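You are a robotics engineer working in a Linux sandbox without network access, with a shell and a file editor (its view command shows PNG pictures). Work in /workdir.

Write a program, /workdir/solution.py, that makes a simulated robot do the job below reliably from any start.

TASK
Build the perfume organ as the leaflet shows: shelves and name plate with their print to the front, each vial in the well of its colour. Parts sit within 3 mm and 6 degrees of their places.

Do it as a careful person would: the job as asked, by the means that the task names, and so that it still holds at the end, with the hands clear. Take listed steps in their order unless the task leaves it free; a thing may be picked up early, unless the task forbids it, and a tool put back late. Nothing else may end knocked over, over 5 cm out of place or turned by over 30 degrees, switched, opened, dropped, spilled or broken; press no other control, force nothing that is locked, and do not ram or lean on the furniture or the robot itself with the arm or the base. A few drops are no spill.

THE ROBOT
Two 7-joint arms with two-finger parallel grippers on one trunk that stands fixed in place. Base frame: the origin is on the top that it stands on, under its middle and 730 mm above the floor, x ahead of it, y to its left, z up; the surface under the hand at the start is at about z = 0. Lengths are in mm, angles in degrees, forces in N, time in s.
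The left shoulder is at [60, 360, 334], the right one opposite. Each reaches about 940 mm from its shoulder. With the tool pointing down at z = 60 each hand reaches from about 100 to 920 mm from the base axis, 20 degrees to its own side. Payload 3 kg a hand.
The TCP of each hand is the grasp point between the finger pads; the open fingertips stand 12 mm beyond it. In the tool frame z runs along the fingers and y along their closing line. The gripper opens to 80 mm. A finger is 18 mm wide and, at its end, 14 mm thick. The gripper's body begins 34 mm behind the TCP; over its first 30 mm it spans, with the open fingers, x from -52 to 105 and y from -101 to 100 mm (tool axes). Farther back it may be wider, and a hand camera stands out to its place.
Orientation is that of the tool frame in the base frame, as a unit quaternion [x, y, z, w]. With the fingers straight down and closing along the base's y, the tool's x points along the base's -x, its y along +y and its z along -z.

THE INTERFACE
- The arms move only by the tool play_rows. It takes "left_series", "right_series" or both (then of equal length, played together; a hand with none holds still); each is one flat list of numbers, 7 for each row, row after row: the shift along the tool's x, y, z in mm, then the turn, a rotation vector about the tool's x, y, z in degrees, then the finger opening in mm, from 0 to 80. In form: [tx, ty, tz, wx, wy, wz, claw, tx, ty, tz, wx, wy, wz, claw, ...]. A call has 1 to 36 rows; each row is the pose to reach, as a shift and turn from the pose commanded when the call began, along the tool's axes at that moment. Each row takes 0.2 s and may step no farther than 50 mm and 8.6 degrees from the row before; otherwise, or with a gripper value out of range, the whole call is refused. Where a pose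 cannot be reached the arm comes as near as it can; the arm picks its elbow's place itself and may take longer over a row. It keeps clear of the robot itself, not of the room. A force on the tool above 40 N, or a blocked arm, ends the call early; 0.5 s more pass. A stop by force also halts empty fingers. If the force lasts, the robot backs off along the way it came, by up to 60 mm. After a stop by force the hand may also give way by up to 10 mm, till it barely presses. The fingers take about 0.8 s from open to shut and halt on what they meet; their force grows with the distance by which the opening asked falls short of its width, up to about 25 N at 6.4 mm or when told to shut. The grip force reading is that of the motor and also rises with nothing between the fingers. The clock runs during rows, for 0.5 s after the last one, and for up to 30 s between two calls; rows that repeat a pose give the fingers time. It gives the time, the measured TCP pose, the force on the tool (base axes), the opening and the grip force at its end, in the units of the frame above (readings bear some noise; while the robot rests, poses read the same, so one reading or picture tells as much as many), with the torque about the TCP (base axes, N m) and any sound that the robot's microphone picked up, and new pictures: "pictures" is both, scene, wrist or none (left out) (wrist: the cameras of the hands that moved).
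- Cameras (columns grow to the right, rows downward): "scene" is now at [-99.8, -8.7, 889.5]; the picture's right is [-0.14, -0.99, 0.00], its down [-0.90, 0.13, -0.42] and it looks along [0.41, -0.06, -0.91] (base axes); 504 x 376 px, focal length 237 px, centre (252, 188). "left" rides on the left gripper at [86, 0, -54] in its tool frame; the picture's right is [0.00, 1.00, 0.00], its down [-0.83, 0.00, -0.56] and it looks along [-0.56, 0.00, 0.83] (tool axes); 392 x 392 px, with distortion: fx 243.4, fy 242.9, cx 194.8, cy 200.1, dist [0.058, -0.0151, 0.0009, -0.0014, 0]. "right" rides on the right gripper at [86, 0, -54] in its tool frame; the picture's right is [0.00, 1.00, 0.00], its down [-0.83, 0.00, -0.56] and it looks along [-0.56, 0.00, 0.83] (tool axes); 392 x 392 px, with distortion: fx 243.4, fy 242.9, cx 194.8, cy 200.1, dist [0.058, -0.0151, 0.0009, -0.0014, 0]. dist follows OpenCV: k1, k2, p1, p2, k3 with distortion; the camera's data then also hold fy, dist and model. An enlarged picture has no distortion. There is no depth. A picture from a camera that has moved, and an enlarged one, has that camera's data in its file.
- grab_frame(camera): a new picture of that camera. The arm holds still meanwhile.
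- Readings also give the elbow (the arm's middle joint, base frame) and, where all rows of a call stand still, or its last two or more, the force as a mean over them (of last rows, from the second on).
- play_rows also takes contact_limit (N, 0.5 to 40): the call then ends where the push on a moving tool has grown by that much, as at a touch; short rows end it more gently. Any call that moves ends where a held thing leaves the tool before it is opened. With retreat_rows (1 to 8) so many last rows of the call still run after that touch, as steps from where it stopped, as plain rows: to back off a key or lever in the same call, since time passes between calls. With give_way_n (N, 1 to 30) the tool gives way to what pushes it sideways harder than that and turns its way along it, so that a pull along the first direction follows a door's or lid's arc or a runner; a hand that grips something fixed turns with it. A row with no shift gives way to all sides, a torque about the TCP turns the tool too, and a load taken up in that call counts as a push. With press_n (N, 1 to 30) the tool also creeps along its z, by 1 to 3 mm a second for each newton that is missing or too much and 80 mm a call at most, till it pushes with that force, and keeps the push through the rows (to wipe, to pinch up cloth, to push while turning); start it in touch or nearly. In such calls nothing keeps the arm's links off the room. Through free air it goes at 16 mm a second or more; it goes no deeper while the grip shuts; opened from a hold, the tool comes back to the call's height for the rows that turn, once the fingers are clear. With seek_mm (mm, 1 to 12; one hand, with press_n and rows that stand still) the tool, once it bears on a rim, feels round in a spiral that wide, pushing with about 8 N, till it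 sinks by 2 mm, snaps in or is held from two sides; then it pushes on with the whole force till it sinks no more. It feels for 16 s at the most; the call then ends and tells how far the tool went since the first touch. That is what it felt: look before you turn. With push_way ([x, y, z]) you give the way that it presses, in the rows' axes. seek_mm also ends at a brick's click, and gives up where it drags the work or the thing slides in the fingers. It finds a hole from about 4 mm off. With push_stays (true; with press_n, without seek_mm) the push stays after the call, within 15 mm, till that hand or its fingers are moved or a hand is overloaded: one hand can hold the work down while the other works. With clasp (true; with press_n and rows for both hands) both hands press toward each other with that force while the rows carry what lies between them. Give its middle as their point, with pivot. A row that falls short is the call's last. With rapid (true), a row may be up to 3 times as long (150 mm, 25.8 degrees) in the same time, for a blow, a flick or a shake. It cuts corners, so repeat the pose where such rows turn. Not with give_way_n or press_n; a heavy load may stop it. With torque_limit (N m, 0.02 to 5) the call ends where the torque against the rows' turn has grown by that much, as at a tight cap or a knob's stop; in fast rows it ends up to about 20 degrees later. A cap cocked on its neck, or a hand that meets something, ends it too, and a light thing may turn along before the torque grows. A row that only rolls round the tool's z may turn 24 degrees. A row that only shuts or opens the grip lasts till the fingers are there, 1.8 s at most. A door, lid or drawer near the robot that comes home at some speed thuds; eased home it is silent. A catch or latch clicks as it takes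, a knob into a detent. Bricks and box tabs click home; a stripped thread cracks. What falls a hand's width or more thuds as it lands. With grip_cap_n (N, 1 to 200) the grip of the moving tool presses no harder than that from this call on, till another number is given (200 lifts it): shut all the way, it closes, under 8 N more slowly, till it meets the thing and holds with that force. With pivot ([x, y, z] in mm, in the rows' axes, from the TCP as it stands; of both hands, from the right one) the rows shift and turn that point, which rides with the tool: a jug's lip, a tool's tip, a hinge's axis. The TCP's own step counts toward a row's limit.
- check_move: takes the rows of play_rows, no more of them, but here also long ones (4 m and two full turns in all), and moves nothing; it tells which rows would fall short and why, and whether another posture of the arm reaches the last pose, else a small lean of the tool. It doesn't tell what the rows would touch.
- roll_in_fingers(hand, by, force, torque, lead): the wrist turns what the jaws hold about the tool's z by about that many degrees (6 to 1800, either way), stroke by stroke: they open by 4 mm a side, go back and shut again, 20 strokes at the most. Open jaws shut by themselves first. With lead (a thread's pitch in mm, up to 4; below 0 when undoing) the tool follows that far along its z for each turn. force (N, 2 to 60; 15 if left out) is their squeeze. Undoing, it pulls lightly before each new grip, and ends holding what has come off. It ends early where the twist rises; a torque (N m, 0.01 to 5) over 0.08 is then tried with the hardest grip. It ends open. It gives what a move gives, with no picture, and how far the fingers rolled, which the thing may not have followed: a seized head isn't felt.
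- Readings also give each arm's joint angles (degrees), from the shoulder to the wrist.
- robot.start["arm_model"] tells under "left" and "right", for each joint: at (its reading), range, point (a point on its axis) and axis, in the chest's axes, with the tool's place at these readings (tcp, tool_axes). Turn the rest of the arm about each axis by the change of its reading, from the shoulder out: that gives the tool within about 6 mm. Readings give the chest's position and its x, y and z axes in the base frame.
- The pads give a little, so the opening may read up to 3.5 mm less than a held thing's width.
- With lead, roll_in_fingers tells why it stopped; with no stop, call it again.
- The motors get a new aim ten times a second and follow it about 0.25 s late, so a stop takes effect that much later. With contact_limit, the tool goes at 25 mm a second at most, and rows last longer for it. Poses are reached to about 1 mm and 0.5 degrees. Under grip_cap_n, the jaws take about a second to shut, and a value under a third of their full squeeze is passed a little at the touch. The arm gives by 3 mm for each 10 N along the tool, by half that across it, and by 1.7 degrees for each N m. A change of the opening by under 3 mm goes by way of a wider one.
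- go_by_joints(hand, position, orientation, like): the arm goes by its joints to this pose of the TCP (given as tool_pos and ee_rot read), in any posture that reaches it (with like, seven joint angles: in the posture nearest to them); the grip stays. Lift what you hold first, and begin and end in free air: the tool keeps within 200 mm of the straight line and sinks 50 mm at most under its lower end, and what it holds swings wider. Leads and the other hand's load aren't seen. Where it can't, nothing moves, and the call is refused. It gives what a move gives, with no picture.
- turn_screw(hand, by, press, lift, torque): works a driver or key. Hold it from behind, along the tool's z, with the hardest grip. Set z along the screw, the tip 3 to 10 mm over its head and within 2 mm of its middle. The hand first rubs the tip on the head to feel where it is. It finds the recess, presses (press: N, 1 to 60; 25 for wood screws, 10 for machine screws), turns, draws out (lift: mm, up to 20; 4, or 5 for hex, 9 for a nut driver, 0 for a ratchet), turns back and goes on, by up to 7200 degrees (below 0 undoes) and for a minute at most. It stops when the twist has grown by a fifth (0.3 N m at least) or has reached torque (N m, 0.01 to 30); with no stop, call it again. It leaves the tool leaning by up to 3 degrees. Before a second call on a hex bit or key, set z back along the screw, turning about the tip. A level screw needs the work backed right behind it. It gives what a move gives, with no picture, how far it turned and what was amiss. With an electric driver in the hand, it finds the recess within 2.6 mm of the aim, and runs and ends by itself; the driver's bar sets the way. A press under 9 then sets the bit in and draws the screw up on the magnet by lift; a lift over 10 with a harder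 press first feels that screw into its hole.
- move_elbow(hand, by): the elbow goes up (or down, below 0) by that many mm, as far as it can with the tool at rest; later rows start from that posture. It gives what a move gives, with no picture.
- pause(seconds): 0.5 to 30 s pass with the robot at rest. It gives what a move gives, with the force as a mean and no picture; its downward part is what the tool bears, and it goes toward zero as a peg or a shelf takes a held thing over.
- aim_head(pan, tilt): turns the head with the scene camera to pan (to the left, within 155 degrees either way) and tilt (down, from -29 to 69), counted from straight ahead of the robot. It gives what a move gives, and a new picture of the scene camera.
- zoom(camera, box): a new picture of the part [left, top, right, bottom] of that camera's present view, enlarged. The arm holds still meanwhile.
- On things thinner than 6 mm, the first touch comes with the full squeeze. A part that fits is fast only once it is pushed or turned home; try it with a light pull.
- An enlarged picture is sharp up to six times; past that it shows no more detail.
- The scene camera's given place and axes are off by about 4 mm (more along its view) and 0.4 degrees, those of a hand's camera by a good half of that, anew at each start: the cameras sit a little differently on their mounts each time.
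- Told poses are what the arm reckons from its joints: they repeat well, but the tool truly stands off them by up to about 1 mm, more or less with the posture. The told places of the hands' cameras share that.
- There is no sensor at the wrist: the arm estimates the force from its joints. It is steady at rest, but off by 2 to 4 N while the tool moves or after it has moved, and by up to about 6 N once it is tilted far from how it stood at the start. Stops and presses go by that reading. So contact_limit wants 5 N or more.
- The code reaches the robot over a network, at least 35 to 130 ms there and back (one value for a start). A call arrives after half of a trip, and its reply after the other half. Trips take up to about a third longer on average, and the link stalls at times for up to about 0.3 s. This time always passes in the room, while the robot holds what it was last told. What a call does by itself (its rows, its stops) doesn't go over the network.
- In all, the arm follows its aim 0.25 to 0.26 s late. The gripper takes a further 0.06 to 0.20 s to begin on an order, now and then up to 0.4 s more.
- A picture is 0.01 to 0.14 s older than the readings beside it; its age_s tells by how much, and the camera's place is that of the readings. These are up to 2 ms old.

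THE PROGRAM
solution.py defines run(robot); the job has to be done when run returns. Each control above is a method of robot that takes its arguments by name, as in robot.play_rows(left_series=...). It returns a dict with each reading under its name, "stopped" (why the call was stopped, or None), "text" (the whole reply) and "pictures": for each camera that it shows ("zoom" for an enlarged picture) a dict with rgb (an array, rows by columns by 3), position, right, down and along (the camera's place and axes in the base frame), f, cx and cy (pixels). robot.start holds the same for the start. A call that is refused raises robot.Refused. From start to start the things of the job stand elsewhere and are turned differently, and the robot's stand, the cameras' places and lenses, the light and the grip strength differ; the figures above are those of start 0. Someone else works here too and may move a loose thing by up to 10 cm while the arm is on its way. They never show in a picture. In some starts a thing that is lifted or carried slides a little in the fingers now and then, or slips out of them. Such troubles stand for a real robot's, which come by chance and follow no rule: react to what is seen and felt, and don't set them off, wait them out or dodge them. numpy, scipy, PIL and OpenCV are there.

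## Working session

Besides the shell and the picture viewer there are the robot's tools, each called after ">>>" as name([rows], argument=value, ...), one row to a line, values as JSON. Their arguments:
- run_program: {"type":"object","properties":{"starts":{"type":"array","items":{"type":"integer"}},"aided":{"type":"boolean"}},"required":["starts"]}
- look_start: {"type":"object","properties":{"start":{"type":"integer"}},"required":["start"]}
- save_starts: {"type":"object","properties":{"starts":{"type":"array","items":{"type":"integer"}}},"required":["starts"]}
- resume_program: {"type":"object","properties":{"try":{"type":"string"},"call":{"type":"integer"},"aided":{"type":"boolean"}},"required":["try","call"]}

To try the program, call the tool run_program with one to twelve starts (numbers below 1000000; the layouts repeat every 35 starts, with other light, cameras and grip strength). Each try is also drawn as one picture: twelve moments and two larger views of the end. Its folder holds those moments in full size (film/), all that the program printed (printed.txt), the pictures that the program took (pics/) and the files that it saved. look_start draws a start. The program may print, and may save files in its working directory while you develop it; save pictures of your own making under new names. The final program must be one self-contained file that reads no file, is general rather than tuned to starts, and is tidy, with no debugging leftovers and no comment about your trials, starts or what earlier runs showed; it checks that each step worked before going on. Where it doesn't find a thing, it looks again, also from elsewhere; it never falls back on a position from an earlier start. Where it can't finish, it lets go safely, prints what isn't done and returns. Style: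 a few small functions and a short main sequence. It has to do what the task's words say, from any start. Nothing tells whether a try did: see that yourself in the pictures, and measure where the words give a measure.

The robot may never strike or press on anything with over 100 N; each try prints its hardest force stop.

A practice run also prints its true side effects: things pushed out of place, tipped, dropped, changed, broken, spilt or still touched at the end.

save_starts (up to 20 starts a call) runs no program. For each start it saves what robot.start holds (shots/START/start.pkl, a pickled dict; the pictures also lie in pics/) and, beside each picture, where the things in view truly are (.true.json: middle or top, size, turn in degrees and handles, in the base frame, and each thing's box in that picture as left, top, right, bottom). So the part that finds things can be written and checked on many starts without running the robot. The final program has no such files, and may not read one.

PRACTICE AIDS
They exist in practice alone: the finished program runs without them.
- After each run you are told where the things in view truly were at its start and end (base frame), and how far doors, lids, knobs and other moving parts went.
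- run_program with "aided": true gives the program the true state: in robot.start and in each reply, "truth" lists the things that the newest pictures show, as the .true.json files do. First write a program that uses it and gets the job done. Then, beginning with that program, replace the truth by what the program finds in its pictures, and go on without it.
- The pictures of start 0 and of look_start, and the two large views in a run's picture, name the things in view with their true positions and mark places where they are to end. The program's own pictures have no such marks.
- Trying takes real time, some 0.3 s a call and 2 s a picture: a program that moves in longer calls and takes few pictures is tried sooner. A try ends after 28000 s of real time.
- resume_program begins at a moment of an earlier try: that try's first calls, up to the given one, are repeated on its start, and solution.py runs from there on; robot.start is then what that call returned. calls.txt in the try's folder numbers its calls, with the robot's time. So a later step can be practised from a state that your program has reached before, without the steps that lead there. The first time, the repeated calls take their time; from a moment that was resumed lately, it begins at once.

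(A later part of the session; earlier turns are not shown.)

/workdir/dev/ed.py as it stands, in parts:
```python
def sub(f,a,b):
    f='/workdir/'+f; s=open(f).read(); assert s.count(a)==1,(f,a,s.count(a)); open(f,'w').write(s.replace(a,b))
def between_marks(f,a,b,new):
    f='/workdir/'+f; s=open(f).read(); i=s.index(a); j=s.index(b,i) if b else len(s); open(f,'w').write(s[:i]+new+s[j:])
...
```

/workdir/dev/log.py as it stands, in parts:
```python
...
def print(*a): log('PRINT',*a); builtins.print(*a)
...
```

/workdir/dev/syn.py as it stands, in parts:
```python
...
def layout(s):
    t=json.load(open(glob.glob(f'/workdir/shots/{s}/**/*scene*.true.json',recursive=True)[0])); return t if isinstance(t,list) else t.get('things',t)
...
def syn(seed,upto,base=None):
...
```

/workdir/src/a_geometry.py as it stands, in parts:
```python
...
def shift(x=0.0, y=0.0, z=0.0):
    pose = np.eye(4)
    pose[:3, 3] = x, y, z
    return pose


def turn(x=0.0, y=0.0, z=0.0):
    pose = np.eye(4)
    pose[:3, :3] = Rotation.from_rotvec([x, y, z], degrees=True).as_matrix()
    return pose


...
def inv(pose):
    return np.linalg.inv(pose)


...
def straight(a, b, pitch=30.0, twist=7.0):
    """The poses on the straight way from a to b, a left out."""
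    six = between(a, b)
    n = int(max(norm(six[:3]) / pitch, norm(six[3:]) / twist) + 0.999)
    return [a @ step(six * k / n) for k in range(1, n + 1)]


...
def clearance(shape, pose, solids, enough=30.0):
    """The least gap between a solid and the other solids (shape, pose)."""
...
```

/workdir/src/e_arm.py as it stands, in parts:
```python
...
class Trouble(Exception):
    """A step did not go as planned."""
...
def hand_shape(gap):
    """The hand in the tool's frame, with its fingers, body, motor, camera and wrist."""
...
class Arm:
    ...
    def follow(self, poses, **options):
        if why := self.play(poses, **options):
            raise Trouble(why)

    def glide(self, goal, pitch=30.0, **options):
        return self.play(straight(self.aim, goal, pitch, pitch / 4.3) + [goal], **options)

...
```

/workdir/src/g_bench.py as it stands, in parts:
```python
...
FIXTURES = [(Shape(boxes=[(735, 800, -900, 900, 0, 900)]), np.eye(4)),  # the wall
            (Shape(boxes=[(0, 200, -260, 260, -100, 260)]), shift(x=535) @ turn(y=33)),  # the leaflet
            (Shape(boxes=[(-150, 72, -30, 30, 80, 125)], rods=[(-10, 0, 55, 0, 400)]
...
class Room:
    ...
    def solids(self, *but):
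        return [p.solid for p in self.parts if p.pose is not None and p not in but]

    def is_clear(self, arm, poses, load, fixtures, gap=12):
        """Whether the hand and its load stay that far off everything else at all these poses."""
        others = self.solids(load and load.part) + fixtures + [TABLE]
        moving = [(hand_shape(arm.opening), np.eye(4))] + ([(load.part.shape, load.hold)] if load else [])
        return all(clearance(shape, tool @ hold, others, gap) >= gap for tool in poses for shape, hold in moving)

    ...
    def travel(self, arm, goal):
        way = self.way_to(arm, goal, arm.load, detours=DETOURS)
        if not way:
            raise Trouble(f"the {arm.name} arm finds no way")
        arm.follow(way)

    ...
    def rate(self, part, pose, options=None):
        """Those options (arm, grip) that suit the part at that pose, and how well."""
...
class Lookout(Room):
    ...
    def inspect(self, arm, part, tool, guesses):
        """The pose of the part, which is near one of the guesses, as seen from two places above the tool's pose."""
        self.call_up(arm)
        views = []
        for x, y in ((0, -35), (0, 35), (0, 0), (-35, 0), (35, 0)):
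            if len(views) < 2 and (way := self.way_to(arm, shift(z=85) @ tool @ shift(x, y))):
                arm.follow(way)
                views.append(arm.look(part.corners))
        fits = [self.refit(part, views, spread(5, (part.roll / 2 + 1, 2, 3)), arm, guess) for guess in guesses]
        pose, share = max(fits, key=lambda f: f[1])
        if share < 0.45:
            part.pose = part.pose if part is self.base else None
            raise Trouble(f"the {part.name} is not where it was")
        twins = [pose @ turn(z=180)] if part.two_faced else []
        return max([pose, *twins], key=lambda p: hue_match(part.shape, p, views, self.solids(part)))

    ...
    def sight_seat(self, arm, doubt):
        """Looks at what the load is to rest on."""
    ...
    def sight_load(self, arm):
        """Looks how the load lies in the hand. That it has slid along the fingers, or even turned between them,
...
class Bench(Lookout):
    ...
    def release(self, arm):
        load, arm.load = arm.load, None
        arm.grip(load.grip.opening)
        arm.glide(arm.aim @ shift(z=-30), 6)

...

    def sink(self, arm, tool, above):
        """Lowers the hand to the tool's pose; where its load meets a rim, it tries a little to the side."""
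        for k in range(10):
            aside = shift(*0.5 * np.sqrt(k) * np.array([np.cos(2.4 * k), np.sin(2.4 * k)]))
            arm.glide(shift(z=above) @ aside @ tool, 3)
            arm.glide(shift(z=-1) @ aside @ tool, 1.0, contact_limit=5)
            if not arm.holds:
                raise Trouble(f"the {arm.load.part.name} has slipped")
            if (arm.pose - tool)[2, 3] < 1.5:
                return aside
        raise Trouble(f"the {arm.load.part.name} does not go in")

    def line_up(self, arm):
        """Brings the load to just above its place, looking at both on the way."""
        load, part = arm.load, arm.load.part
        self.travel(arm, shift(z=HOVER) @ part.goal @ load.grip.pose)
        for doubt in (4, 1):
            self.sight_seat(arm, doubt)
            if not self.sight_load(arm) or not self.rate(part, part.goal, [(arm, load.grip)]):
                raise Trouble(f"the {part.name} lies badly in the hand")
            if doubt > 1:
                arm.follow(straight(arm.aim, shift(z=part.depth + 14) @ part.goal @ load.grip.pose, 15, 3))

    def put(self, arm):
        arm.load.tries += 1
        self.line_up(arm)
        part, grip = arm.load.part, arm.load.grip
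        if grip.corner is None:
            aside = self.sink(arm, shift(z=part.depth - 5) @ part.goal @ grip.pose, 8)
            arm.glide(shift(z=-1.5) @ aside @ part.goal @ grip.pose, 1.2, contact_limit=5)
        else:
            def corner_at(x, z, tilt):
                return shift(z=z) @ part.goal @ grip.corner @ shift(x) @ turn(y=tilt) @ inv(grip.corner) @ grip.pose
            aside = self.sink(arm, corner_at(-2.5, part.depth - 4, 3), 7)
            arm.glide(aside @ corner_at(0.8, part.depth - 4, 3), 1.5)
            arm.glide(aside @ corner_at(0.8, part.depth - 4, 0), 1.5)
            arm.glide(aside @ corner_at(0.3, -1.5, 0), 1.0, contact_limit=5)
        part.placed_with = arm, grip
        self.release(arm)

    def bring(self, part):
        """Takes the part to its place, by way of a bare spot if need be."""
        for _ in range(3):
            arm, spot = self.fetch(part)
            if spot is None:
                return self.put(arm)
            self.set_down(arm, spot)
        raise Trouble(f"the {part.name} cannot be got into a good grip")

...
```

```bash
cd /workdir && cat src/c_fit.py src/d_search.py; cat dev/log.py dev/ed.py dev/sum.sh dev/build.py
```

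```text
# ---------------------------------------------------------------- fitting a solid to the edges in pictures

def sample(image, pixels):
    at = (pixels - 0.5).astype(np.float32).reshape(len(pixels), -1, 2)
    return cv2.remap(image, at, None, cv2.INTER_LINEAR, borderMode=cv2.BORDER_REPLICATE).reshape(*pixels.shape[:-1], -1)


class View:
    """A picture without distortion and the pose of its camera (x right, y down, z along)."""

    def __init__(self, picture):
        self.rgb = picture["rgb"].astype(np.float32)
        self.f, self.centre = picture["f"], np.array([picture["cx"], picture["cy"]])
        self.size = np.array(self.rgb.shape[1::-1])
        self.pose = shift(*picture["position"])
        self.pose[:3, :3] = Rotation.from_matrix(np.array([picture[k] for k in ("right", "down", "along")]).T).as_matrix()

    @property
    def eye(self):
        return self.pose[:3, 3]

    def pixels(self, points):
        p = (points - self.eye) @ self.pose[:3, :3]
        return self.f * p[..., :2] / np.maximum(p[..., 2:], 1.0) + self.centre

    def shows(self, pixels, margin=3):
        return ((pixels > margin) & (pixels < self.size - margin)).all(-1)


class Camera:
    def __init__(self, robot, name, picture):
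        self.robot, self.name, self.whole, self.correction = robot, name, View(picture), np.eye(4)

    def enlarge(self, pose, points, margin=14):
        """A new picture of the part of the view that holds the points, the camera being at about that pose."""
        self.whole.pose, size = pose, self.whole.size
        pixels = np.clip(self.whole.pixels(points), 0, size)
        half = size * np.clip(((np.ptp(pixels, axis=0) / 2 + margin) / size).max(), 1 / 12, 0.5)
        middle = np.clip((pixels.min(0) + pixels.max(0)) / 2, half, size - half)
        reply = self.robot.zoom(camera=self.name, box=[float(v) for v in (*(middle - half), *(middle + half))])
        view = View(reply["pictures"]["zoom"])
        view.pose = view.pose @ self.correction
        return view


def spread(shifts, turns):
    """The covariance of a pose whose shifts and turns are in doubt by that much."""
    return np.diag(np.r_[np.ones(3) * shifts, np.ones(3) * turns] ** 2)


def in_sight(points, eye, solids):
    """Which points no solid (shape, pose) hides from the eye."""
    rays = points[:, None] + unit(eye - points)[:, None] * np.r_[1.2, 2.5:20:2.5, 20:220:4.0][:, None]
    seen = np.ones(len(points), bool)
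    for shape, pose in solids:
        local = carry(inv(pose), rays)
        near = ((local > shape.corners.min(0)) & (local < shape.corners.max(0))).all(-1)
        near &= norm(rays - points[:, None]) < norm(eye - points)[:, None] - 25
        seen[np.nonzero(near)[0][shape.distance(local[near]) < -0.05]] = False
    return seen


def telling_edges(shape, pose, view, solids):
    """The solid's edge samples that show in the view on their own: their places on it, pixels and directions."""
    outline = shape.outline(carry(inv(pose), view.eye))
    points = carry(pose, outline[:, :3])
    keep = view.shows(view.pixels(points))
    keep[keep] = in_sight(points[keep], view.eye, [(shape, pose), *solids])
    outline, points = outline[keep], points[keep]
    at = view.pixels(points)
    along = unit(view.pixels(points + 0.1 * outline[:, 3:] @ pose[:3, :3].T) - at)
    lengthwise, across = (np.abs(((at - at[:, None]) * way[:, None]).sum(2)) for way in (along, along[:, ::-1] * [1, -1]))
    near = (lengthwise < 2.7 * view.f / norm(points - view.eye)[:, None]) & (norm(points - points[:, None]) > 4)
    crowded = (near & (across > 0.8) & (across < 3.5) & (np.abs(along @ along.T) > 0.98)).any(1)
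    keep = ~crowded & (points[:, 2] > min(TRAY_TOP + 0.5, carry(pose, shape.corners)[:, 2].max() - 3))
    return outline[keep, :3], at[keep], along[keep]


class Scan:
    """The contrast across each edge sample of a solid, and how the samples move with its pose."""

    def __init__(self, shape, pose, view, solids, reach_mm):
        self.local, self.at, along = telling_edges(shape, pose, view, solids)
        self.view, self.across = view, along[:, ::-1] * [1, -1]
        self.scale = view.f / norm(carry(pose, shape.middle) - view.eye)
        self.reach = int(np.clip(reach_mm * self.scale, 5, 90))
        about = shift(*shape.middle)
        self.slopes = np.array([self.moved(pose @ about @ step(1e-2 * e) @ inv(about)) for e in np.eye(6)]).T * 1e2
        if len(self.at):
            offsets = np.arange(-self.reach, self.reach + 1)[:, None, None] * self.across[:, None, None]
            strip = sample(view.rgb, self.at[:, None, None] + offsets + np.arange(-2, 3)[:, None] * along[:, None, None])
            self.change = norm(gaussian_filter1d(strip.mean(2), 1.0, axis=1, order=1))
            self.contrast = self.change / (self.change + 1.5 + 0.03 * gaussian_filter1d(strip.mean((2, 3)), 2.0, axis=1))

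    def moved(self, pose):
        return ((self.view.pixels(carry(pose, self.local)) - self.at) * self.across).sum(1)

    def agreement(self, sixes, blur):
        """The summed contrast under the samples for each of many small steps of the pose."""
        spread = gaussian_filter1d(maximum_filter1d(self.contrast, 2 * int(blur) + 1, axis=1), max(blur, 0.5), axis=1)
        index = np.clip(np.rint(sixes @ self.slopes.T).astype(int) + self.reach, 0, 2 * self.reach)
        return spread[np.arange(len(spread)), index].sum(1)

    def nearest_edges(self):
        """Offset (px) and contrast of the best edge close to each sample."""
        c, rows = self.change, np.arange(len(self.change))
        peak = (c[:, 1:-1] >= c[:, :-2]) & (c[:, 1:-1] > c[:, 2:])
        offsets = np.arange(1 - self.reach, self.reach)
        k = np.argmax(peak * self.contrast[:, 1:-1] / (1 + (offsets / 3.0) ** 2), 1) + 1
        a, b, d = c[rows, k - 1], c[rows, k], c[rows, k + 1]
        return k - self.reach + 0.5 * (a - d) / np.minimum(a - 2 * b + d, -1e-6), self.contrast[rows, k] * peak[rows, k - 1]


def fit(shape, guess, views, doubt, solids=()):
    """The pose near the guess at which the solid's edges lie on those in the views, and the share of them that do.
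    doubt is the covariance of the guess, in the solid's axes about its middle."""
    about = shift(*shape.middle)
    rng = np.random.default_rng(0)
    sigma = np.sqrt(np.diag(doubt))
    reach = 2.5 * (sigma[:3].max() + np.radians(sigma[3:].max()) * norm(shape.corners - shape.middle).max())
    scans = [s for s in (Scan(shape, guess, v, solids, reach) for v in views) if len(s.at)]
    if sum(len(s.at) for s in scans) < 12:
        return guess, 0.0
    trust = np.linalg.inv(doubt)
    six, cloud = np.zeros(6), doubt * 1.5
    for _ in range(7):
        sixes = np.vstack([six, rng.multivariate_normal(six, cloud, 1500)])
        blurs = [0.25 * np.sqrt(np.mean((s.slopes @ cloud * s.slopes).sum(1))) for s in scans]
        score = sum(s.agreement(sixes, b) for s, b in zip(scans, blurs)) - 0.5 * (sixes @ trust * sixes).sum(1)
        best = sixes[np.argsort(-score)[:40]]
        six, cloud = best[:10].mean(0), np.cov(best.T) + cloud * 0.02
    for tolerance in (2.5, 1.5, 1.0):
        pose = guess @ about @ step(six) @ inv(about)
        scans = [s for s in (Scan(shape, pose, v, solids, 0) for v in views) if len(s.at)]
        if not scans:
            return guess, 0.0
        slopes = np.vstack([s.slopes for s in scans])
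        offsets, contrast = np.hstack([s.nearest_edges() for s in scans])
        change = np.zeros(6)
        for _ in range(8):
            miss = offsets - slopes @ change
            weight = contrast ** 2 / (1 + (miss / tolerance) ** 2) ** 2
            change = np.linalg.solve(slopes.T * weight @ slopes + trust, slopes.T * weight @ offsets - trust @ six)
        six = six + change
    close = np.abs(miss) < 1.0 + 0.25 * np.mean([s.scale for s in scans])
    return guess @ about @ step(six) @ inv(about), float(np.mean(close & (contrast > 0.3)))


# ---------------------------------------------------------------- searching the table for a part

FAR, NEAR, WIDE = 660, 20, 540


def to_lab(rgb):
    return cv2.cvtColor(np.clip(rgb / 255, 0, 1).astype(np.float32), cv2.COLOR_RGB2Lab)


def tint(lab):
    """Colours in a space where shade changes the first number alone."""
    light = lab[..., :1] + 16
    return np.concatenate([30 * np.log(light), 70 * lab[..., 1:] / light], -1)


class Plan(View):
    """Pictures of the table from one place, redrawn at 1 mm a pixel as if the camera looked straight down."""

    def __init__(self, views):
        x, y, z = views[0].eye
        super().__init__(dict(rgb=np.full((FAR - NEAR, 2 * WIDE, 3), 170.0), position=(x, y, z), right=(0, -1, 0),
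                              down=(-1, 0, 0), along=(0, 0, -1), f=z, cx=WIDE - y, cy=FAR - x))
        rows, columns = np.indices(self.rgb.shape[:2]) + 0.5
        table = np.dstack([FAR - rows, WIDE - columns, 0 * rows])
        for view in views:
            pixels = view.pixels(table)
            shown = view.shows(pixels, 1)
            rgb = sample(view.rgb, pixels)[shown]
            grey = rgb[(np.ptp(rgb, axis=1) < 0.2 * rgb.max(1)) & (rgb.sum(1) > np.percentile(rgb.sum(1), 40))]
            self.rgb[shown] = rgb * 170 / np.median(grey, axis=0)
        self.grid = table[30::3, 40:-40:3].reshape(-1, 3)
        self.tints = tint(to_lab(cv2.GaussianBlur(self.rgb, (0, 0), 1.0)))
        slopes = cv2.Sobel(self.tints, -1, 1, 0) + 1j * cv2.Sobel(self.tints, -1, 0, 1)
        twice = (slopes ** 2).sum(2)
        twice /= np.abs(twice) + 50
        self.grain = cv2.GaussianBlur(np.dstack([twice.real, twice.imag]).astype(np.float32), (0, 0), 1.5)

    def bare(self, points, height=0.0):
        """Whether the bare table, or a bare tray at its height, shows at all these points."""
        pixels = self.pixels(points * [1, 1, 0] + [0, 0, height])
        off = np.abs(sample(self.tints, pixels) - tint(np.array(COLOURS["tray" if height else "table"], float))).max(1) > 6.5
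        return self.shows(pixels).all() and off.mean() < (0.01 if height else 0.04)

    def colour_match(self, spots, pose, moves):
        """How well the spots that face the camera have their colours (0 to 1), for each shift of the pose."""
        points, normals = carry(pose, spots[:, :3]) + moves[:, None], spots[:, 3:6] @ pose[:3, :3].T
        facing = np.clip(4 * unit(self.eye - points[:, 0]) @ normals.T - 0.4, 0, 1)
        expected = tint(spots[:, 6:]) - np.outer(1 - np.clip(normals[:, 2], 0, 1), [10, 0, 0])
        seen, hue = sample(self.tints, self.pixels(points)), expected * [0, 1, 1]
        paler = np.clip(((seen - expected) * hue).sum(2) / ((hue ** 2).sum(1) + 1), -0.22, 0.1)
        miss = ((seen - expected - paler[..., None] * hue) ** 2).sum(2)
        return (facing / (1 + miss / 80)).sum(1) / (facing.sum(1) + 1e-6)

    def edge_match(self, edges, pose, moves):
        """How well level edges lie along the picture's edges (-1 to 1), for each shift of the pose."""
        x, y, _ = (edges[:, 3:] @ pose[:3, :3].T).T
        grain = sample(self.grain, self.pixels(carry(pose, edges[:, :3]) + moves[:, None]))
        return (grain * np.c_[x * x - y * y, -2 * x * y]).sum(2).mean(1)

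    def guesses(self, shape, rest):
        """Scores and likely poses of a solid that lies in the resting pose, somewhere and somehow turned."""
        on_top = lambda rows: in_sight(carry(rest, rows[:, :3]) + [0, 0, 5], np.array([0, 0, 3000.0]), [(shape, rest)])
        edges = shape.edges[(np.abs(shape.edges[:, 3:] @ rest[2, :3]) < 0.5) & on_top(shape.edges)]
        edges, spots = edges[np.linspace(0, len(edges) - 1, 48).astype(int)], shape.spots[on_top(shape.spots)]
        anchor = spots[[np.argmax(spots[:, :3] @ rest[2, :3] + 1000 * spots[:, 3:6] @ rest[2, :3])]]
        rest = shift(*-carry(rest, anchor[0, :3])[:2]) @ rest
        match = np.hstack([self.colour_match(anchor, rest, some) for some in np.array_split(self.grid, 4)])
        moves = self.grid[np.argsort(-match)[:np.clip((match > 0.55).sum(), 200, 12000)]]
        for yaw in range(0, 360, 3) if len(shape.boxes) or rest[2, 2] < 0.9 else [-90]:
            pose = turn(z=yaw) @ rest
            colour = self.colour_match(spots, pose, moves)
            keep = np.argsort(-colour)[:len(moves) // 3]
            score = colour[keep] + self.edge_match(edges, pose, moves[keep])
            yield from ((score[k], shift(*moves[keep[k]]) @ pose) for k in np.argsort(-score)[:40])

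    def judge(self, shape, guess, doubt, solids):
        """The fitted pose and its merit, which is 0 unless both its edges and its colours show."""
        pose, share = fit(shape, guess, [self], doubt, solids)
        spots = spots_in_sight(shape, pose, self, solids)
        colour = self.colour_match(spots, pose, np.zeros((1, 3)))[0] if len(spots) else 0
        return (share + colour + hue_match(shape, pose, [self], solids)) * (share > 0.5 and colour > 0.35), pose

    def search(self, shape, rest, doubt, solids):
        """Judges the likeliest poses of a solid that is not where the other solids are."""
        tried = []
        for _, guess in sorted(self.guesses(shape, rest), key=lambda g: -g[0])[:1500]:
            inside = carry(guess, shape.blocks.mean(2))
            if len(tried) < 8 and all(norm(between(guess, other)) > 10 for other in tried) \
                    and all(other.distance(carry(inv(pose), inside)).min() > 1 for other, pose in solids):
                tried.append(guess)
                yield self.judge(shape, guess, doubt, solids)

    def locate(self, shape, rests, doubt, solids, before=None):
        """The pose of a solid, or None. The pose it had before stands unless another fits clearly better."""
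        merit = 0 if before is None else self.judge(shape, before, spread(3, 1), solids)[0]
        found = [(1.12 * merit, before if merit else None)]
        for rest in rests:
            found += self.search(shape, rest, doubt, solids)
            merit, pose = max(found, key=lambda judged: judged[0])
            if merit > 1.55:
                break
        return pose


def spots_in_sight(shape, pose, view, solids):
    points, normals = carry(pose, shape.spots[:, :3]), shape.spots[:, 3:6] @ pose[:3, :3].T
    facing = (unit(view.eye - points) * normals).sum(1) > 0.2
    return shape.spots[facing & view.shows(view.pixels(points))
                       & in_sight(points + 5.5 * normals, view.eye, [(shape, pose), *solids])]


def hue_match(shape, pose, views, solids):
    """How far the hues differ from spot to spot as they should; glare and a colour cast do not change its sign."""
    matches = []
    for view in views:
        spots = spots_in_sight(shape, pose, view, solids)
        if len(spots):
            pixels = view.pixels(carry(pose, spots[:, :3]))[:, None] + [[0, 0], [1, 0], [-1, 0], [0, 1], [0, -1]]
            seen, meant = (v[:, 1:] - v[:, 1:].mean(0) for v in (tint(to_lab(sample(view.rgb, pixels)).mean(1)), tint(spots[:, 6:])))
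            matches.append((seen * meant).sum() / ((meant ** 2).sum() + 2000))
    return np.mean(matches or [0])
import pickle,time,builtins,traceback,os
np.set_printoptions(suppress=True,precision=2,linewidth=200)
LOG=open('log.txt','w'); CLOCK=[0,0]
T0=time.time()
def log(*a): builtins.print('%4.0f'%(time.time()-T0),'%4.0f #%d'%tuple(CLOCK),*a,file=LOG,flush=True)
def print(*a): log('PRINT',*a); builtins.print(*a)
def brief(p): return None if p is None else np.r_[p[:3,3],heading(p),np.degrees(np.arccos(np.clip(abs(p[2,2]),0,1)))].round(1)
def draw(view,items,solids,k=1.5):
    im=cv2.resize(np.clip(view.rgb,0,255).astype(np.uint8),None,fx=k,fy=k,interpolation=cv2.INTER_CUBIC)
    for shape,pose in items:
        s=Scan(shape,pose,view,[x for x in solids if x[1] is not pose],0)
        if len(s.at):
            o,c=s.nearest_edges()
            for p,oo,cc in zip(s.at,o,c):
                cv2.circle(im,tuple(np.rint((p*k-.5)*4).astype(int)),4 if k>1 else 2,(0,255,0) if abs(oo)<1.3 and cc>.3 else (255,0,0),-1,cv2.LINE_AA,2)
    return im
NF=[0,0]
def state(b): return {p.name:(p.pose,p.done,p.placed_with and (p.placed_with[0].name,p.placed_with[1].__dict__)) for p in b.parts}
_refit=Lookout.refit
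def refit(self,part,views,doubt,arm,guess=None):
    g=part.pose if guess is None else guess; r=_refit(self,part,views,doubt,arm,guess); NF[0]+=1
    solids=self.solids(part)+[(hand_shape(arm.gap),arm.pose)]
    if views:
        im=np.hstack([draw(v,[(part.shape,r[0])],solids) for v in views]); cv2.putText(im,'%d %s %.2f'%(NF[0],part.name,r[1]),(4,18),0,.6,(255,255,0),2)
        cv2.imwrite('fit%03d.jpg'%NF[0],im[...,::-1])
    pickle.dump(dict(name=part.name,guess=g,views=[dict(v.__dict__,rgb=v.rgb.astype(np.uint8)) for v in views],doubt=doubt,others=[(p.name,p.pose) for p in self.parts if p is not part and p.pose is not None],hand=(arm.gap,arm.pose),result=r),open('fit%03d.pkl'%NF[0],'wb'))
    log('  fit',NF[0],part.name,'%.2f'%r[1],'d',between(g,r[0]),'at',brief(r[0]))
    return r
Lookout.refit=refit
_Plan=Plan.__init__
PL=[]
def _pi(self,views): self.raw=[dict(v.__dict__,rgb=v.rgb.astype(np.uint8)) for v in views]; _Plan(self,views); PL.append(self)
Plan.__init__=_pi
_survey=Lookout.survey
def survey(self):
    before=state(self); NF[1]+=1; PL.clear(); log('survey',NF[1])
    try: _survey(self)
    finally:
        for k,plan in enumerate(PL):
            n='plan%d%s'%(NF[1],'_lr'[k].strip('_'))
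            pickle.dump(dict(views=plan.raw,before=before,after=state(self)),open(n+'.pkl','wb'))
            cv2.imwrite(n+'.jpg',draw(plan,self.solids(),self.solids(),1)[...,::-1])
        if PL:
            if len(PL)>1: log('  NOTE hand plans',len(PL)-1)
            for p in self.parts:
                if p.pose is None or before[p.name][0] is None or norm(between(p.pose,before[p.name][0]))>2 or p.done!=before[p.name][1]: log('  NOTE' if NF[1]>1 or p.pose is None else '  seen',p.name,brief(p.pose),p.done)
Lookout.survey=survey
class Spy:
    def __init__(s,r): s._r=r; s.start=r.start; s.Refused=r.Refused
    def __getattr__(s,n):
        f=getattr(s._r,n)
        def call(**k):
            d=f(**k); CLOCK[0]=d.get('clock',CLOCK[0]); CLOCK[1]+=1
            if n=='check_move' and 'every row' not in d['text']: log('  check:',d['text'][:200].replace('\n',' | '))
            if n in('play_rows','go_by_joints'):
                h=k.get('hand') or ('left' if 'left_series' in k else 'right')
                extra=[l for l in d['text'].split('\n') if not l.startswith(('left_','right_','chest','head','clock','left joints','right joints')) and 'stops so far' not in l[:40]]
                s.last=('   ',h[0],len(k.get(h+'_series',[]))//7,{a:b for a,b in k.items() if 'series' not in a} or '',d[h+'_tool_pos'],'gap',d[h+'_finger_gap'],'F',d[h+'_ft_force'],' | '.join(extra).replace('the force on the tool changed by as much as was asked; the commanded pose now lies on the row\'s line, as far along as the tool got','touch')[:330])
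            return d
        return call
for _n in('pick','put','install','route','set_down','clear_away'):
    def _w(f,n):
        def g(self,*a,**k):
            log(n,*[x.name for x in a if hasattr(x,'name')])
            if n=='install': pickle.dump(dict(parts=state(self),busy=self.busy and self.busy.name,arms=[(x.camera.correction,x.opening) for x in self.arms]),open('state%d.pkl'%CLOCK[1],'wb'))
            r=f(self,*a,**k)
            if n=='route': log('  ->',r[0].name,between(np.eye(4),r[1].pose@turn(x=180)),'' if r[2] is None else ('NOTE spot',brief(r[2])))
            if n=='install': log('  sits',between(a[0].seat,a[0].pose))
            return r
        return g
    if hasattr(Bench,_n): setattr(Bench,_n,_w(getattr(Bench,_n),_n))
_play=Arm.play
def play(self,poses,*a,**k):
    r=_play(self,poses,*a,**k); log(*self.robot.last,'err',(self.pose-poses[-1])[:3,3].round(1),r and 'contact_limit' not in k and 'WHY '+r or '',len(poses)>7 and 'contact_limit' not in k and np.degrees(self.joints).round().astype(int).tolist() or ''); return r
Arm.play=play
_run=run
def run(robot):
    try: _run(Spy(robot))
    except Exception: log('TROUBLE',traceback.format_exc()); raise
def sub(f,a,b):
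    f='/workdir/'+f; s=open(f).read(); assert s.count(a)==1,(f,a,s.count(a)); open(f,'w').write(s.replace(a,b))
def between_marks(f,a,b,new):
    f='/workdir/'+f; s=open(f).read(); i=s.index(a); j=s.index(b,i) if b else len(s); open(f,'w').write(s[:i]+new+s[j:])
A,B,C,D,E,F,G=('src/'+n+'.py' for n in('a_geometry','b_kit','c_fit','d_search','e_arm','f_parts','g_bench'))
# short summary of a run's log
grep -v "END" /workdir/runs/$1/log.txt | awk '/install|TROUBLE|survey|NOTE/ {print} /fit [0-9]+/ {for(i=1;i<=NF;i++) if($i=="d"&&$(i-1)<0.6) print} /stopped|thud|click/ && !/touch/ {print} /contact_limit.: 5/ {n++; if(n==4) print "   pecks", $0} /put /{n=0}' | cut -c1-${2:-170}
import sys,glob
s=''.join(open(f).read() for f in sorted(glob.glob('/workdir/src/*.py')))
for f in sys.argv[1:]: s+='\n\n'+open('/workdir/dev/'+f).read()
open('/workdir/solution.py','w').write(s)
compile(s,'solution.py','exec'); print(len(s.split('\n')),'lines')
```

```bash
cd /workdir && cat dev/lib.py dev/fake.py dev/syn.py dev/stress.py dev/many.sh; ls runs | tail -20; ls shots
```

```text
import glob,pickle,sys,time
for f in sorted(glob.glob('/workdir/src/*.py')): exec(compile(open(f).read(),f,'exec'))
sys.path.insert(0,'/workdir/dev')
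from rect import tile
np.set_printoptions(suppress=True,precision=2,linewidth=170)
def draw(view,items,solids=(),k=2,gain=1.0):
    im=cv2.resize(np.clip(view.rgb*gain,0,255).astype(np.uint8),None,fx=k,fy=k,interpolation=cv2.INTER_CUBIC)
    for shape,pose in items:
        s=Scan(shape,pose,view,[x for x in list(items)+list(solids) if x[1] is not pose],0)
        if not len(s.at): continue
        o,c=s.nearest_edges()
        for p,oo,cc in zip(s.at,o,c):
            cv2.circle(im,tuple(np.rint((p*k-.5)*4).astype(int)),4,(0,255,0) if abs(oo)<1.3 and cc>.3 else (255,0,0),-1,cv2.LINE_AA,2)
    return im
NAMES={'cream':'cream','pink':'rose','green':'teal'}
def true_pose(t):
    n=t['name']; h=t['size'][2]
    return shift(*t['centre'])@turn(z=t['yaw'])@shift(z=-h/2)
def true_shape(t):
    n=t['name']
    if 'base' in n: return base_shape()
    if 'side' in n: return side_shape()
    if 'shelf' in n: return shelf_shape(NAMES[n.split()[0]])
    if 'vial' in n: return vial_shape(n.split()[0])
    if 'plate' in n: return plate_shape()
def asview(d):
    v=View.__new__(View); v.__dict__.update(d); v.rgb=v.rgb.astype(np.float32); return v
def moved(v,C):
    w=asview(dict(v.__dict__)); w.pose=v.pose@C; return w
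KIT={p.name:p for p in make_kit()}
def replay(run,k):
    d=pickle.load(open(f'/workdir/runs/{run}/fit{k:03d}.pkl','rb'))
    d['views']=[asview(v) for v in d['views']]; d['shape']=KIT[d['name']].shape
    d['solids']=[(KIT[n].shape,p) for n,p in d['others']]+([(hand_shape(d['hand'][0]),d['hand'][1])] if d['hand'] else [])
    return d
def brief(p): return np.r_[p[:3,3],heading(p),between(level(p),p)[3:5]].round(2)
from lib import *
class Fake:
    def __init__(s,start): s.start=start
    def check_move(s,**k): return dict(text='every row is in reach')
    def aim_head(s,**k): return s.start
start=pickle.load(open('/workdir/shots/0/start.pkl','rb'))
def follow(arm,way,**k):
    for p in way: arm.joints,_=arm.chain.solve(p,arm.joints,6)
    arm.aim=arm.pose=way[-1]
Arm.follow=follow
def play(arm,poses,opening=None,**k):
    if 'contact_limit' in k and k['contact_limit']==25: b.base.pose=shift(*(poses[-1]-arm.aim)[:3,3]*.95)@b.base.pose; out.append(f'push')
    if poses: follow(arm,poses)
Arm.play=play
import os
def bench(s):
    global b
    b=Bench(Fake(start))
    for a in b.arms: b.travel(a,a.rest)
    V=[View(p) for p in pickle.load(open(f'/workdir/runs/010_start{s}/S.pkl','rb'))['survey']]; b.plan=Plan(V)
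    for p,q in zip(b.parts,pickle.load(open(f'/workdir/dev/cache_{s}.pkl','rb'))): p.pose=q
    return b
def from_run(run,k,which='after'):
    global b
    b=Bench(Fake(start))
    for a in b.arms: b.travel(a,a.rest)
    d=pickle.load(open(f'/workdir/runs/{run}/plan{k}.pkl','rb')); b.plan=Plan([asview(v) for v in d['views']])
    for p in b.parts: p.pose,p.done,_=d[which][p.name]
    b.by={p.name:p for p in b.parts}
    return b
def verbose():
    _w=Room.way_to
    def w(self,arm,goal,load=None,lead=(),tail=(),detours=DETOURS[:1]):
        t=time.time(); r=_w(self,arm,goal,load,lead,tail,detours); start=[arm.aim,*lead][-1]
        print(' ok' if r else ' fail',arm.name,load and load.part.grips.index(load.grip),brief(start)[:4],brief(goal)[:4],'%.1fs'%(time.time()-t),r and (len(r),round(arm.chain.ease_along(r,arm.joints))))
        if r is None:
            for h in (0,100,200):
                a,bb=(shift(z=max(0,h+min(start[2,3],goal[2,3])-q[2,3]))@q for q in (start,goal))
                for laps in (0,-1,1):
                    c=arm.chain.arc(a,bb,laps); e=[round(arm.chain.ease_along(x,arm.joints)) for x in ([*lead,*straight(start,a),*c],[*lead,*straight(start,a),*c,*straight(bb,goal),*tail])]
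                    if e[0]>0: print('   ',h,laps,e,self.is_clear(arm,[a],load,[]),''.join(str(int(self.is_clear(arm,[q],load,FIXTURES))) for q in c))
        return r
    Room.way_to=w
def options(b,p):
    here=b.rate(p,p.pose); home=b.rate(p,p.goal)
    print('here',[(a.name[0],p.grips.index(g),round(v)) for (a,g),v in here.items()]); print('home',[(a.name[0],p.grips.index(g),round(v)) for (a,g),v in home.items()])
from fake import *
import json,fake
def layout(s):
    t=json.load(open(glob.glob(f'/workdir/shots/{s}/**/*scene*.true.json',recursive=True)[0])); return t if isinstance(t,list) else t.get('things',t)
class Geo:
    def __init__(s,trays): s.trays=trays
    def bare(s,p,z=0):
        if z:
            ok=np.zeros(len(p),bool)
            for sh,po in s.trays[:1]: ok|=sh.distance(carry(inv(po),p*[1,1,0]+[0,0,6]))<-3
            for sh,po in s.trays[2:]: ok&=sh.distance(carry(inv(po),p*[1,1,0]+[0,0,15]))>3
            return (ok&(p[:,0]<470)&~((abs(p[:,1])>420)&(p[:,0]<330))).mean()>.99
        ok=(p[:,0]>40)&(p[:,0]<np.where(abs(p[:,1])<260,535,640))&(abs(p[:,1])<470)&~((abs(p[:,1])>420)&(p[:,0]<330))
        for sh,po in s.trays: ok&=sh.distance(carry(inv(po),p*[1,1,0]+[0,0,1]))>3
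        return ok.mean()>.96
def reaches(arm,poses):
    o=arm.shoulder*[1,-1,1]
    for p in poses:
        w,l=carry(p,np.array([WRIST,LENS]))
        if norm((w-o)[:2])<222 or norm((l-o)[:2])<170: return False
    return True
Arm.reaches=reaches
def look_down(b): b.call_up(None); b.plan=Geo(b.plan.trays[:2]+[q.solid for q in b.parts if q is b.base or 'shelf' in q.name])
Lookout.look_down=look_down
def make(seed):
    r=np.random.default_rng(seed)
    while 1:
        L,R=layout(r.integers(20)),layout(r.integers(20)); P={}
        for t in L:
            if 'shelf' in t['name']: P[NAMES[t['name'].split()[0]]+' shelf']=true_pose(t)
            if 'plate' in t['name']: P['name plate']=true_pose(t)
        sides=[true_pose(t) for t in R if 'side' in t['name']]
        for t in R:
            if 'vial' in t['name']: P[t['name'].split()[0]+' vial']=true_pose(t)
        if len(sides)<2 or len(P)<13: continue
        P['left side'],P['right side']=sides
        trays=[(Shape([(-128,128,-138,138,0,12)]),level(P['name plate'])@shift(y=-107,z=-4)),(Shape([(-128,128,-128,128,0,12)]),level(P['white vial'])@shift(45,0,-9))]
        P['base']=shift(r.uniform(200,430),r.uniform(-45,30))@turn(z=90*r.integers(4)+r.uniform(-22,22))
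        sol=trays+[(KIT[n].shape,p) for n,p in P.items() if n!='base']+FIXTURES
        if clearance(KIT['base'].shape,P['base'],sol)>10: return P,trays
def syn(seed,upto,base=None):
    P,trays=make(seed); b=fake.b=Bench(Fake(start)); fake.out=[]
    for a in b.arms: b.travel(a,a.rest)
    for p in b.parts: p.pose=P[p.name]
    if base: b.base.pose[0,3]=base
    b.by={p.name:p for p in b.parts}
    for p in b.parts[1:]:
        if p.name==upto: break
        p.pose=p.seat; p.done=True
    b.plan=Geo(trays+[p.solid for p in b.parts if p is b.base or 'shelf' in p.name]); return b,b.by[upto]
def why(b,p,pose):
    others=b.solids(p)+FIXTURES+[TABLE]
    for i,g in enumerate(p.grips):
        tool=g.upon(pose); gap=clearance(hand_shape(g.opening),tool,others,8)
        print(' %d g%.0f'%(i,gap),*([] if gap<1.5 else ['%s e%.0f c%.0f'%(a.name[0],a.chain.ease_at(tool),max([280, 230] - norm((carry(tool, np.array([WRIST, LENS])) - a.shoulder * [1, -1, 1])[:, :2]))) for a in b.arms]),end=';')
    print()
from fake import *
import json,fake
def layout(s):
    t=json.load(open(glob.glob(f'/workdir/shots/{s}/**/*scene*.true.json',recursive=True)[0])); return t if isinstance(t,list) else t.get('things',t)
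class Geo:
    def __init__(s,trays): s.trays=trays
    def bare(s,p,z=0):
        if z:
            ok=np.zeros(len(p),bool)
            for sh,po in s.trays[:1]: ok|=sh.distance(carry(inv(po),p*[1,1,0]+[0,0,6]))<-3
            for sh,po in s.trays[2:]: ok&=sh.distance(carry(inv(po),p*[1,1,0]+[0,0,15]))>3
            return (ok&(p[:,0]<470)&~((abs(p[:,1])>420)&(p[:,0]<330))).mean()>.99
        ok=(p[:,0]>40)&(p[:,0]<np.where(abs(p[:,1])<260,535,640))&(abs(p[:,1])<470)&~((abs(p[:,1])>420)&(p[:,0]<330))
        for sh,po in s.trays: ok&=sh.distance(carry(inv(po),p*[1,1,0]+[0,0,1]))>3
        return ok.mean()>.96
def reaches(arm,poses):
    o=arm.shoulder*[1,-1,1]
    for p in poses:
        w,l=carry(p,np.array([WRIST,LENS]))
        if norm((w-o)[:2])<222 or norm((l-o)[:2])<170: return False
    return True
Arm.reaches=reaches
def look_down(b): b.call_up(None); b.plan=Geo(b.plan.trays[:2]+[q.solid for q in b.parts if q is b.base or 'shelf' in q.name])
Lookout.look_down=look_down
def make(seed):
    r=np.random.default_rng(seed)
    while 1:
        L,R=layout(r.integers(20)),layout(r.integers(20)); P={}
        for t in L:
            if 'shelf' in t['name']: P[NAMES[t['name'].split()[0]]+' shelf']=true_pose(t)
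            if 'plate' in t['name']: P['name plate']=true_pose(t)
        sides=[true_pose(t) for t in R if 'side' in t['name']]
        for t in R:
            if 'vial' in t['name']: P[t['name'].split()[0]+' vial']=true_pose(t)
        if len(sides)<2 or len(P)<13: continue
        P['left side'],P['right side']=sides
        trays=[(Shape([(-128,128,-138,138,0,12)]),level(P['name plate'])@shift(y=-107,z=-4)),(Shape([(-128,128,-128,128,0,12)]),level(P['white vial'])@shift(45,0,-9))]
        P['base']=shift(r.uniform(200,430),r.uniform(-45,30))@turn(z=90*r.integers(4)+r.uniform(-22,22))
        sol=trays+[(KIT[n].shape,p) for n,p in P.items() if n!='base']+FIXTURES
        if clearance(KIT['base'].shape,P['base'],sol)>10: return P,trays
for seed in range(int(sys.argv[1]),int(sys.argv[2])):
    P,trays=make(seed); b=fake.b=Bench(Fake(start)); out=fake.out=[]
    for a in b.arms: b.travel(a,a.rest)
    for p in b.parts: p.pose=P[p.name]
    b.plan=Geo(trays+[(KIT[n].shape,p) for n,p in P.items() if n=='base' or 'shelf' in n]); pose=b.base.pose; b.survey=b.look_down; b.inspect=lambda arm,part,tool,g:part.pose
    b.make_room(); T=time.time()
    if out: out[:]=['push to %.0f'%b.base.pose[0,3]]; b.plan=Geo(trays+[p.solid for p in b.parts if p is b.base or 'shelf' in p.name])
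    for p in b.parts[1:]:
        fails=0
        for k in range(4):
            t=time.time()
            try:
                arm,g,spot=b.route(p)
                if spot is not None or time.time()-t>8: out.append(f'{p.name} {arm.name[0]}{p.grips.index(g)} {spot is not None and brief(spot)[[0,1,3]]} {time.time()-t:.0f}s')
                b.travel(arm,g.upon(p.pose)@shift(z=-45)); follow(arm,[g.upon(p.pose),shift(z=30)@g.upon(p.pose)]); arm.load=Load(p,g)
                b.travel(arm,shift(z=70)@(p.goal if spot is None else spot)@g.pose); arm.load=None
            except Trouble as e:
                for a in b.arms: a.load=None
                if not fails:
                    fails=1; out.append('retry'); b.plan=Geo(trays+[q.solid for q in b.parts if q is b.base or 'shelf' in q.name]); before=b.base.pose; b.make_room(); after=b.base.pose; b.base.pose=before; b.move_organ(after); continue
                out.append(f'!!! {p.name} {brief(p.pose)[[0,1,3]]}: {e} {time.time()-t:.0f}s')
                for a in b.arms: a.load=None
                break
            if spot is None: break
            p.pose=spot
        p.pose=p.seat; p.done=True
    print(seed,brief(pose)[[0,1,3]].round(),'%.0fs'%(time.time()-T),'; '.join(out),flush=True)
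for s in "$@"; do echo $s; done | xargs -P2 -I{} sh -c 'timeout 280 python3 stress.py {} $(({}+1)) 2>&1 | tail -3'
018_start0
018_start1
019_start0
020_start0
021_start15
021_start6
022_start10
022_start6
023_start10
024_start10
024_start6
025_start6
026_start10
027_start10
027_start5
027_start6
027_start8
028_start5
029_start5
030_start5
0
1
10
11
12
13
14
15
16
17
18
19
2
3
4
5
6
7
8
9
```

```bash
cd /workdir/dev && cat > e30.py <<'E'
from ed import *
sub(G,"""        pose, share = max(fits, key=lambda f: f[1])
""","""        pose, share = fits[np.argmax([share - 0.1 * k for k, (_, share) in enumerate(fits)])]
""")
sub(G,"the part, which is near one of the guesses, as seen","the part, which is near one of the guesses (the likeliest first), as seen")
sub(G,"shift(x=535) @ turn(y=33))","shift(x=520) @ turn(y=29))")
between_marks(G,"    def sink(","    def bring(",'''    def sink(self, arm, tool, above):
        """Lowers the hand to the tool's pose; where its load meets a rim, it tries a little to the side."""
        for k in range(10):
            aside = shift(*0.5 * np.sqrt(k) * np.array([np.cos(2.4 * k), np.sin(2.4 * k)]))
            arm.glide(shift(z=above) @ aside @ tool, 3)
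            arm.glide(shift(z=-1.5) @ aside @ tool, 1.0, contact_limit=5)
            if not arm.holds:
                raise Trouble(f"the {arm.load.part.name} has slipped")
            if (arm.pose - tool)[2, 3] < above / 5:
                return aside
        raise Trouble(f"the {arm.load.part.name} does not go in")

    def line_up(self, arm):
        """Brings the load to just above its place, looking at both on the way."""
        load, part = arm.load, arm.load.part
        self.travel(arm, shift(z=HOVER) @ part.goal @ load.grip.pose)
        for doubt in (4, 1):
            self.sight_seat(arm, doubt)
            if not self.sight_load(arm) or not self.is_clear(arm, [part.goal @ load.grip.pose], None, [], -0.5, part):
                raise Trouble(f"the {part.name} lies badly in the hand")
            if doubt > 1:
                arm.follow(straight(arm.aim, shift(z=part.depth + 14) @ part.goal @ load.grip.pose, 5, 2), contact_limit=10)

    def put(self, arm):
        arm.load.tries += 1
        self.line_up(arm)
        part, grip = arm.load.part, arm.load.grip
        if grip.corner is None:
            self.sink(arm, part.goal @ grip.pose, part.depth + 3)
        else:
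            def corner_at(x, z, tilt):
                return shift(z=z) @ part.goal @ grip.corner @ shift(x) @ turn(y=tilt) @ inv(grip.corner) @ grip.pose
            aside = self.sink(arm, corner_at(-2.5, part.depth - 4, 3), 7)
            arm.glide(aside @ corner_at(0.8, part.depth - 4, 3), 1.5)
            arm.glide(aside @ corner_at(0.8, part.depth - 4, 0), 1.5)
            arm.glide(aside @ corner_at(0.3, -1.5, 0), 1.0, contact_limit=5)
        part.placed_with = arm, grip
        self.release(arm)

''')
sub(G,"""            if not self.sight_load(arm) or not self.is_clear(arm, [part.goal @ load.grip.pose], None, [], -0.5, part):
""","""            if not self.sight_load(arm) or clearance(hand_shape(arm.gap), part.goal @ load.grip.pose, self.solids(part)) < -0.5:
""")
E
python3 e30.py; cat > t30.py <<'E'
from syn import *
for s in range(20):
    L=layout(s)
    print(s,[(t['name'][:8],np.round(t['centre'][:2]).tolist(),round(t['yaw'])) for t in L if 'base' in t['name'] or 'tray' in t['name'] or 'leaf' in t['name']])
b,p=syn(0,'name plate')
for p in b.parts[1:]: p.pose=None;p.done=False
for yaw in (90,70,110,0,20,-20,180,-90,-70):
    row=[]
    for x in (280,310,340,370,400,420):
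        b.base.pose=shift(x,-10)@turn(z=yaw); worst=[]
        for p in b.parts[1:]: p.pose=None
        for p in b.parts[1:]:
            if 'vial' in p.name and p.name.split()[0] in ('orange','purple','red'): p.pose=p.seat; continue
            r=b.rate(p,p.goal); worst.append((round(max(r.values(),default=-9)),p.name[:4])); p.pose=p.seat
        row.append('%d:%d%s'%(x,*min(worst)))
    print(yaw,row,flush=True)
E
timeout 550 python3 t30.py
```

```text
0 [('organ ba', [382.0, -19.0], -92)]
1 [('organ ba', [375.0, -14.0], -91)]
2 [('organ ba', [390.0, -15.0], -90)]
3 [('organ ba', [339.0, -41.0], 1)]
4 [('organ ba', [380.0, -10.0], -90)]
5 [('organ ba', [414.0, -9.0], 95)]
6 [('organ ba', [211.0, 8.0], -82)]
7 [('organ ba', [321.0, -7.0], 83)]
8 [('organ ba', [317.0, -22.0], -167)]
9 [('organ ba', [380.0, -10.0], -90)]
10 [('organ ba', [388.0, 6.0], -83)]
11 [('organ ba', [313.0, 2.0], 1)]
12 [('organ ba', [416.0, -28.0], -85)]
13 [('organ ba', [407.0, -1.0], -94)]
14 [('organ ba', [398.0, 3.0], -87)]
15 [('organ ba', [351.0, -14.0], 21)]
16 [('organ ba', [338.0, -16.0], 174)]
17 [('organ ba', [301.0, -27.0], 80)]
18 [('organ ba', [327.0, 9.0], 84)]
19 [('organ ba', [405.0, -9.0], -92)]
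90 ['280:19name', '310:19name', '340:19name', '370:-9name', '400:-9name', '420:-9name']
70 ['280:19name', '310:19name', '340:19name', '370:19name', '400:19name', '420:-9name']
110 ['280:19name', '310:19name', '340:19name', '370:19name', '400:19name', '420:-9name']
0 ['280:19blac', '310:19name', '340:19name', '370:19name', '400:-9righ', '420:-9righ']
20 ['280:19name', '310:19name', '340:19name', '370:13name', '400:17name', '420:16righ']
-20 ['280:19name', '310:19name', '340:19name', '370:19name', '400:-9righ', '420:-9righ']
180 ['280:19name', '310:19name', '340:19name', '370:19name', '400:-9left', '420:-9left']
-90 ['280:7name', '310:9name', '340:13name', '370:18name', '400:19name', '420:19name']
-70 ['280:9name', '310:13name', '340:17name', '370:19name', '400:19name', '420:19name']
```

```bash
cd /workdir && ls dev; for r in 028 029 030; do echo == $r; tail -n 14 runs/${r}_start5/printed.txt | cut -c1-220; tail -n 12 runs/${r}_start5/log.txt | cut -c1-220; done; tail -40 solution.py
```

```text
a.txt
b.txt
base.py
build.py
cache_10.pkl
cache_12.pkl
cache_14.pkl
cache_15.pkl
cache_19.pkl
cache_3.pkl
cache_4.pkl
cache_5.pkl
cache_6.pkl
cache_8.pkl
e1.py
e2.py
e3.py
e30.py
ed.py
fake.py
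feas.py
feas2.py
feas3.py
kin.py
lib.py
log.py
m.png
m2.png
m_aid.py
m_cal.py
m_pl.py
m_probe.py
many.sh
mont.py
rect.py
refine.py
sheet.py
src_v1
src_v2
st0.py
stress.py
sum.sh
surveyed.pkl
syn.py
t1.py
t10.py
t11.py
t12.py
t13.py
t14.py
t15.py
t16.py
t17.py
t18.py
t19.py
t2.py
t20.py
t21.py
t22.py
t23.py
t24.py
t25.py
t26.py
t27.py
t3.py
t30.py
t4.py
t5.py
t6.py
t7.py
t8.py
t9.py
x.py
== 028
  File "<frozen runpy>", line 88, in _run_code
  File "solution.py", line 172, in run
    go(shift(z=40)@tool); go(shift(z=8)@tool,8); go(shift(z=-5)@tool,1,contact_limit=5)
                                                 ~~^^^^^^^^^^^^^^^^^^^^^^^^^^^^^^^^^^^^
  File "solution.py", line 167, in go
    r=robot.play_rows(left_series=[float(v) for v in rows],**k); read(r)
           ~~~~~~~~~~~~^^
Refused: series must be a list of 7 to 252 entries
== 029
[455.2, 36.6, 131.5] [0.0, -0.5, 0.0] None
[455.3, 36.4, 131.2] [0.7, -1.0, 2.0] None
[469.9, -0.9, 100.3] [-0.3, -1.4, 0.2] None
[489.1, -1.9, 70.6] [0.0, 0.0, 1.1] None
[489.3, -1.5, 38.6] [0.4, -1.1, 1.6] None
[489.4, -1.8, 29.3] [-0.2, 1.1, 1.5] stopped in row 12 (left hand): the force on the tool changed
[467.7, -1.1, 30.4] [6.6, 2.0, 5.4] None
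[441.0, -2.5, 30.5] [9.7, 1.0, 9.5] None
[415.6, -2.1, 30.3] [10.1, 3.5, 19.0] None
[386.3, -2.9, 30.1] [4.3, 0.4, 19.9] None
[383.3, -2.3, 51.0] [0.4, -1.5, -0.1] None
== 030
[374.5, -8.8, 67.9] [1.2, 0.7, -0.2] [-0.09, 0.01, 0.1] None
[374.1, -8.4, 36.1] [-1.2, -0.7, 2.4] [0.04, -0.19, -0.06] None
[374.2, -9.0, 28.2] [-1.1, -0.5, 1.3] [0.05, -0.14, 0.01] stopped in row 12 (left hand): the force on the tool changed
[374.2, -9.0, 28.2] [-4.7, 4.3, 17.9] [0.16, -0.03, 0.0] None
[359.4, -9.8, 28.3] [-0.4, -1.5, -0.3] [0.2, -0.18, -0.02] stopped in row 6 (left hand): the force on the tool passed i
[359.4, -10.0, 58.6] [0.0, 0.1, 0.1] [-0.03, -0.16, -0.15] None
        return d

    def outline(self, eye):
        """The edges, with the flanks of the rods as they show from the eye."""
        flanks = []
        for x, y, r, z0, z1 in self.rods:
            way = np.arctan2(eye[1] - y, eye[0] - x)
            half = np.arccos(min(1.0, r / np.hypot(eye[0] - x, eye[1] - y)))
            for a in (way - half, way + half):
                foot = x + r * np.cos(a), y + r * np.sin(a)
                flanks.append(line((*foot, z0 + 1), (*foot, z1 - 1), 2.0))
        return np.vstack([self.edges, *flanks])


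def clearance(shape, pose, solids, enough=30.0):
    """The least gap between a solid and the other solids (shape, pose)."""
    least, box = enough, carry(pose, shape.corners)
    for other, place in solids:
        other_box = carry(place, other.corners)
        if max(*(box.min(0) - other_box.max(0)), *(other_box.min(0) - box.max(0))) < least:
            seen_from_other = inv(place) @ pose
            least = min(least, other.distance(carry(seen_from_other, shape.wire)).min(),
                        shape.distance(carry(inv(seen_from_other), other.wire)).min())
    return least
def run(robot):
    S={}
    def read(r):
        p=shift(*r['left_tool_pos']); p[:3,:3]=Rotation.from_quat(r['left_ee_rot']).as_matrix(); S['p']=p
    def go(goal,pitch=20,**k):
        rows=[v for p in straight(S['p'],goal,pitch)+[goal]*k.pop('hold',1) for v in [*between(S['p'],p),0]]
        r=robot.play_rows(left_series=[float(v) for v in rows],**k); read(r)
        print(r['left_tool_pos'],r['left_ft_force'],r['left_moment'],r['stopped'] and r['stopped'][:60])
    read(robot.start)
    base=shift(414.3,-9.1,0)@turn(z=95.6)
    tool=shift(-40)@base@shift(0,0,28)@turn(z=90)@downward(0)
    go(shift(z=40)@tool); go(shift(z=8)@tool,8); go(shift(z=-5)@tool,1,contact_limit=5)
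    go(S['p'],hold=6,press_n=16)
    go(shift(-96)@S['p'],4,press_n=16)
    robot.grab_frame(camera='left')
    go(shift(z=30)@S['p'],8)tail: cannot open 'runs/028_start5/log.txt' for reading: No such file or directory
tail: cannot open 'runs/029_start5/log.txt' for reading: No such file or directory
tail: cannot open 'runs/030_start5/log.txt' for reading: No such file or directory
```

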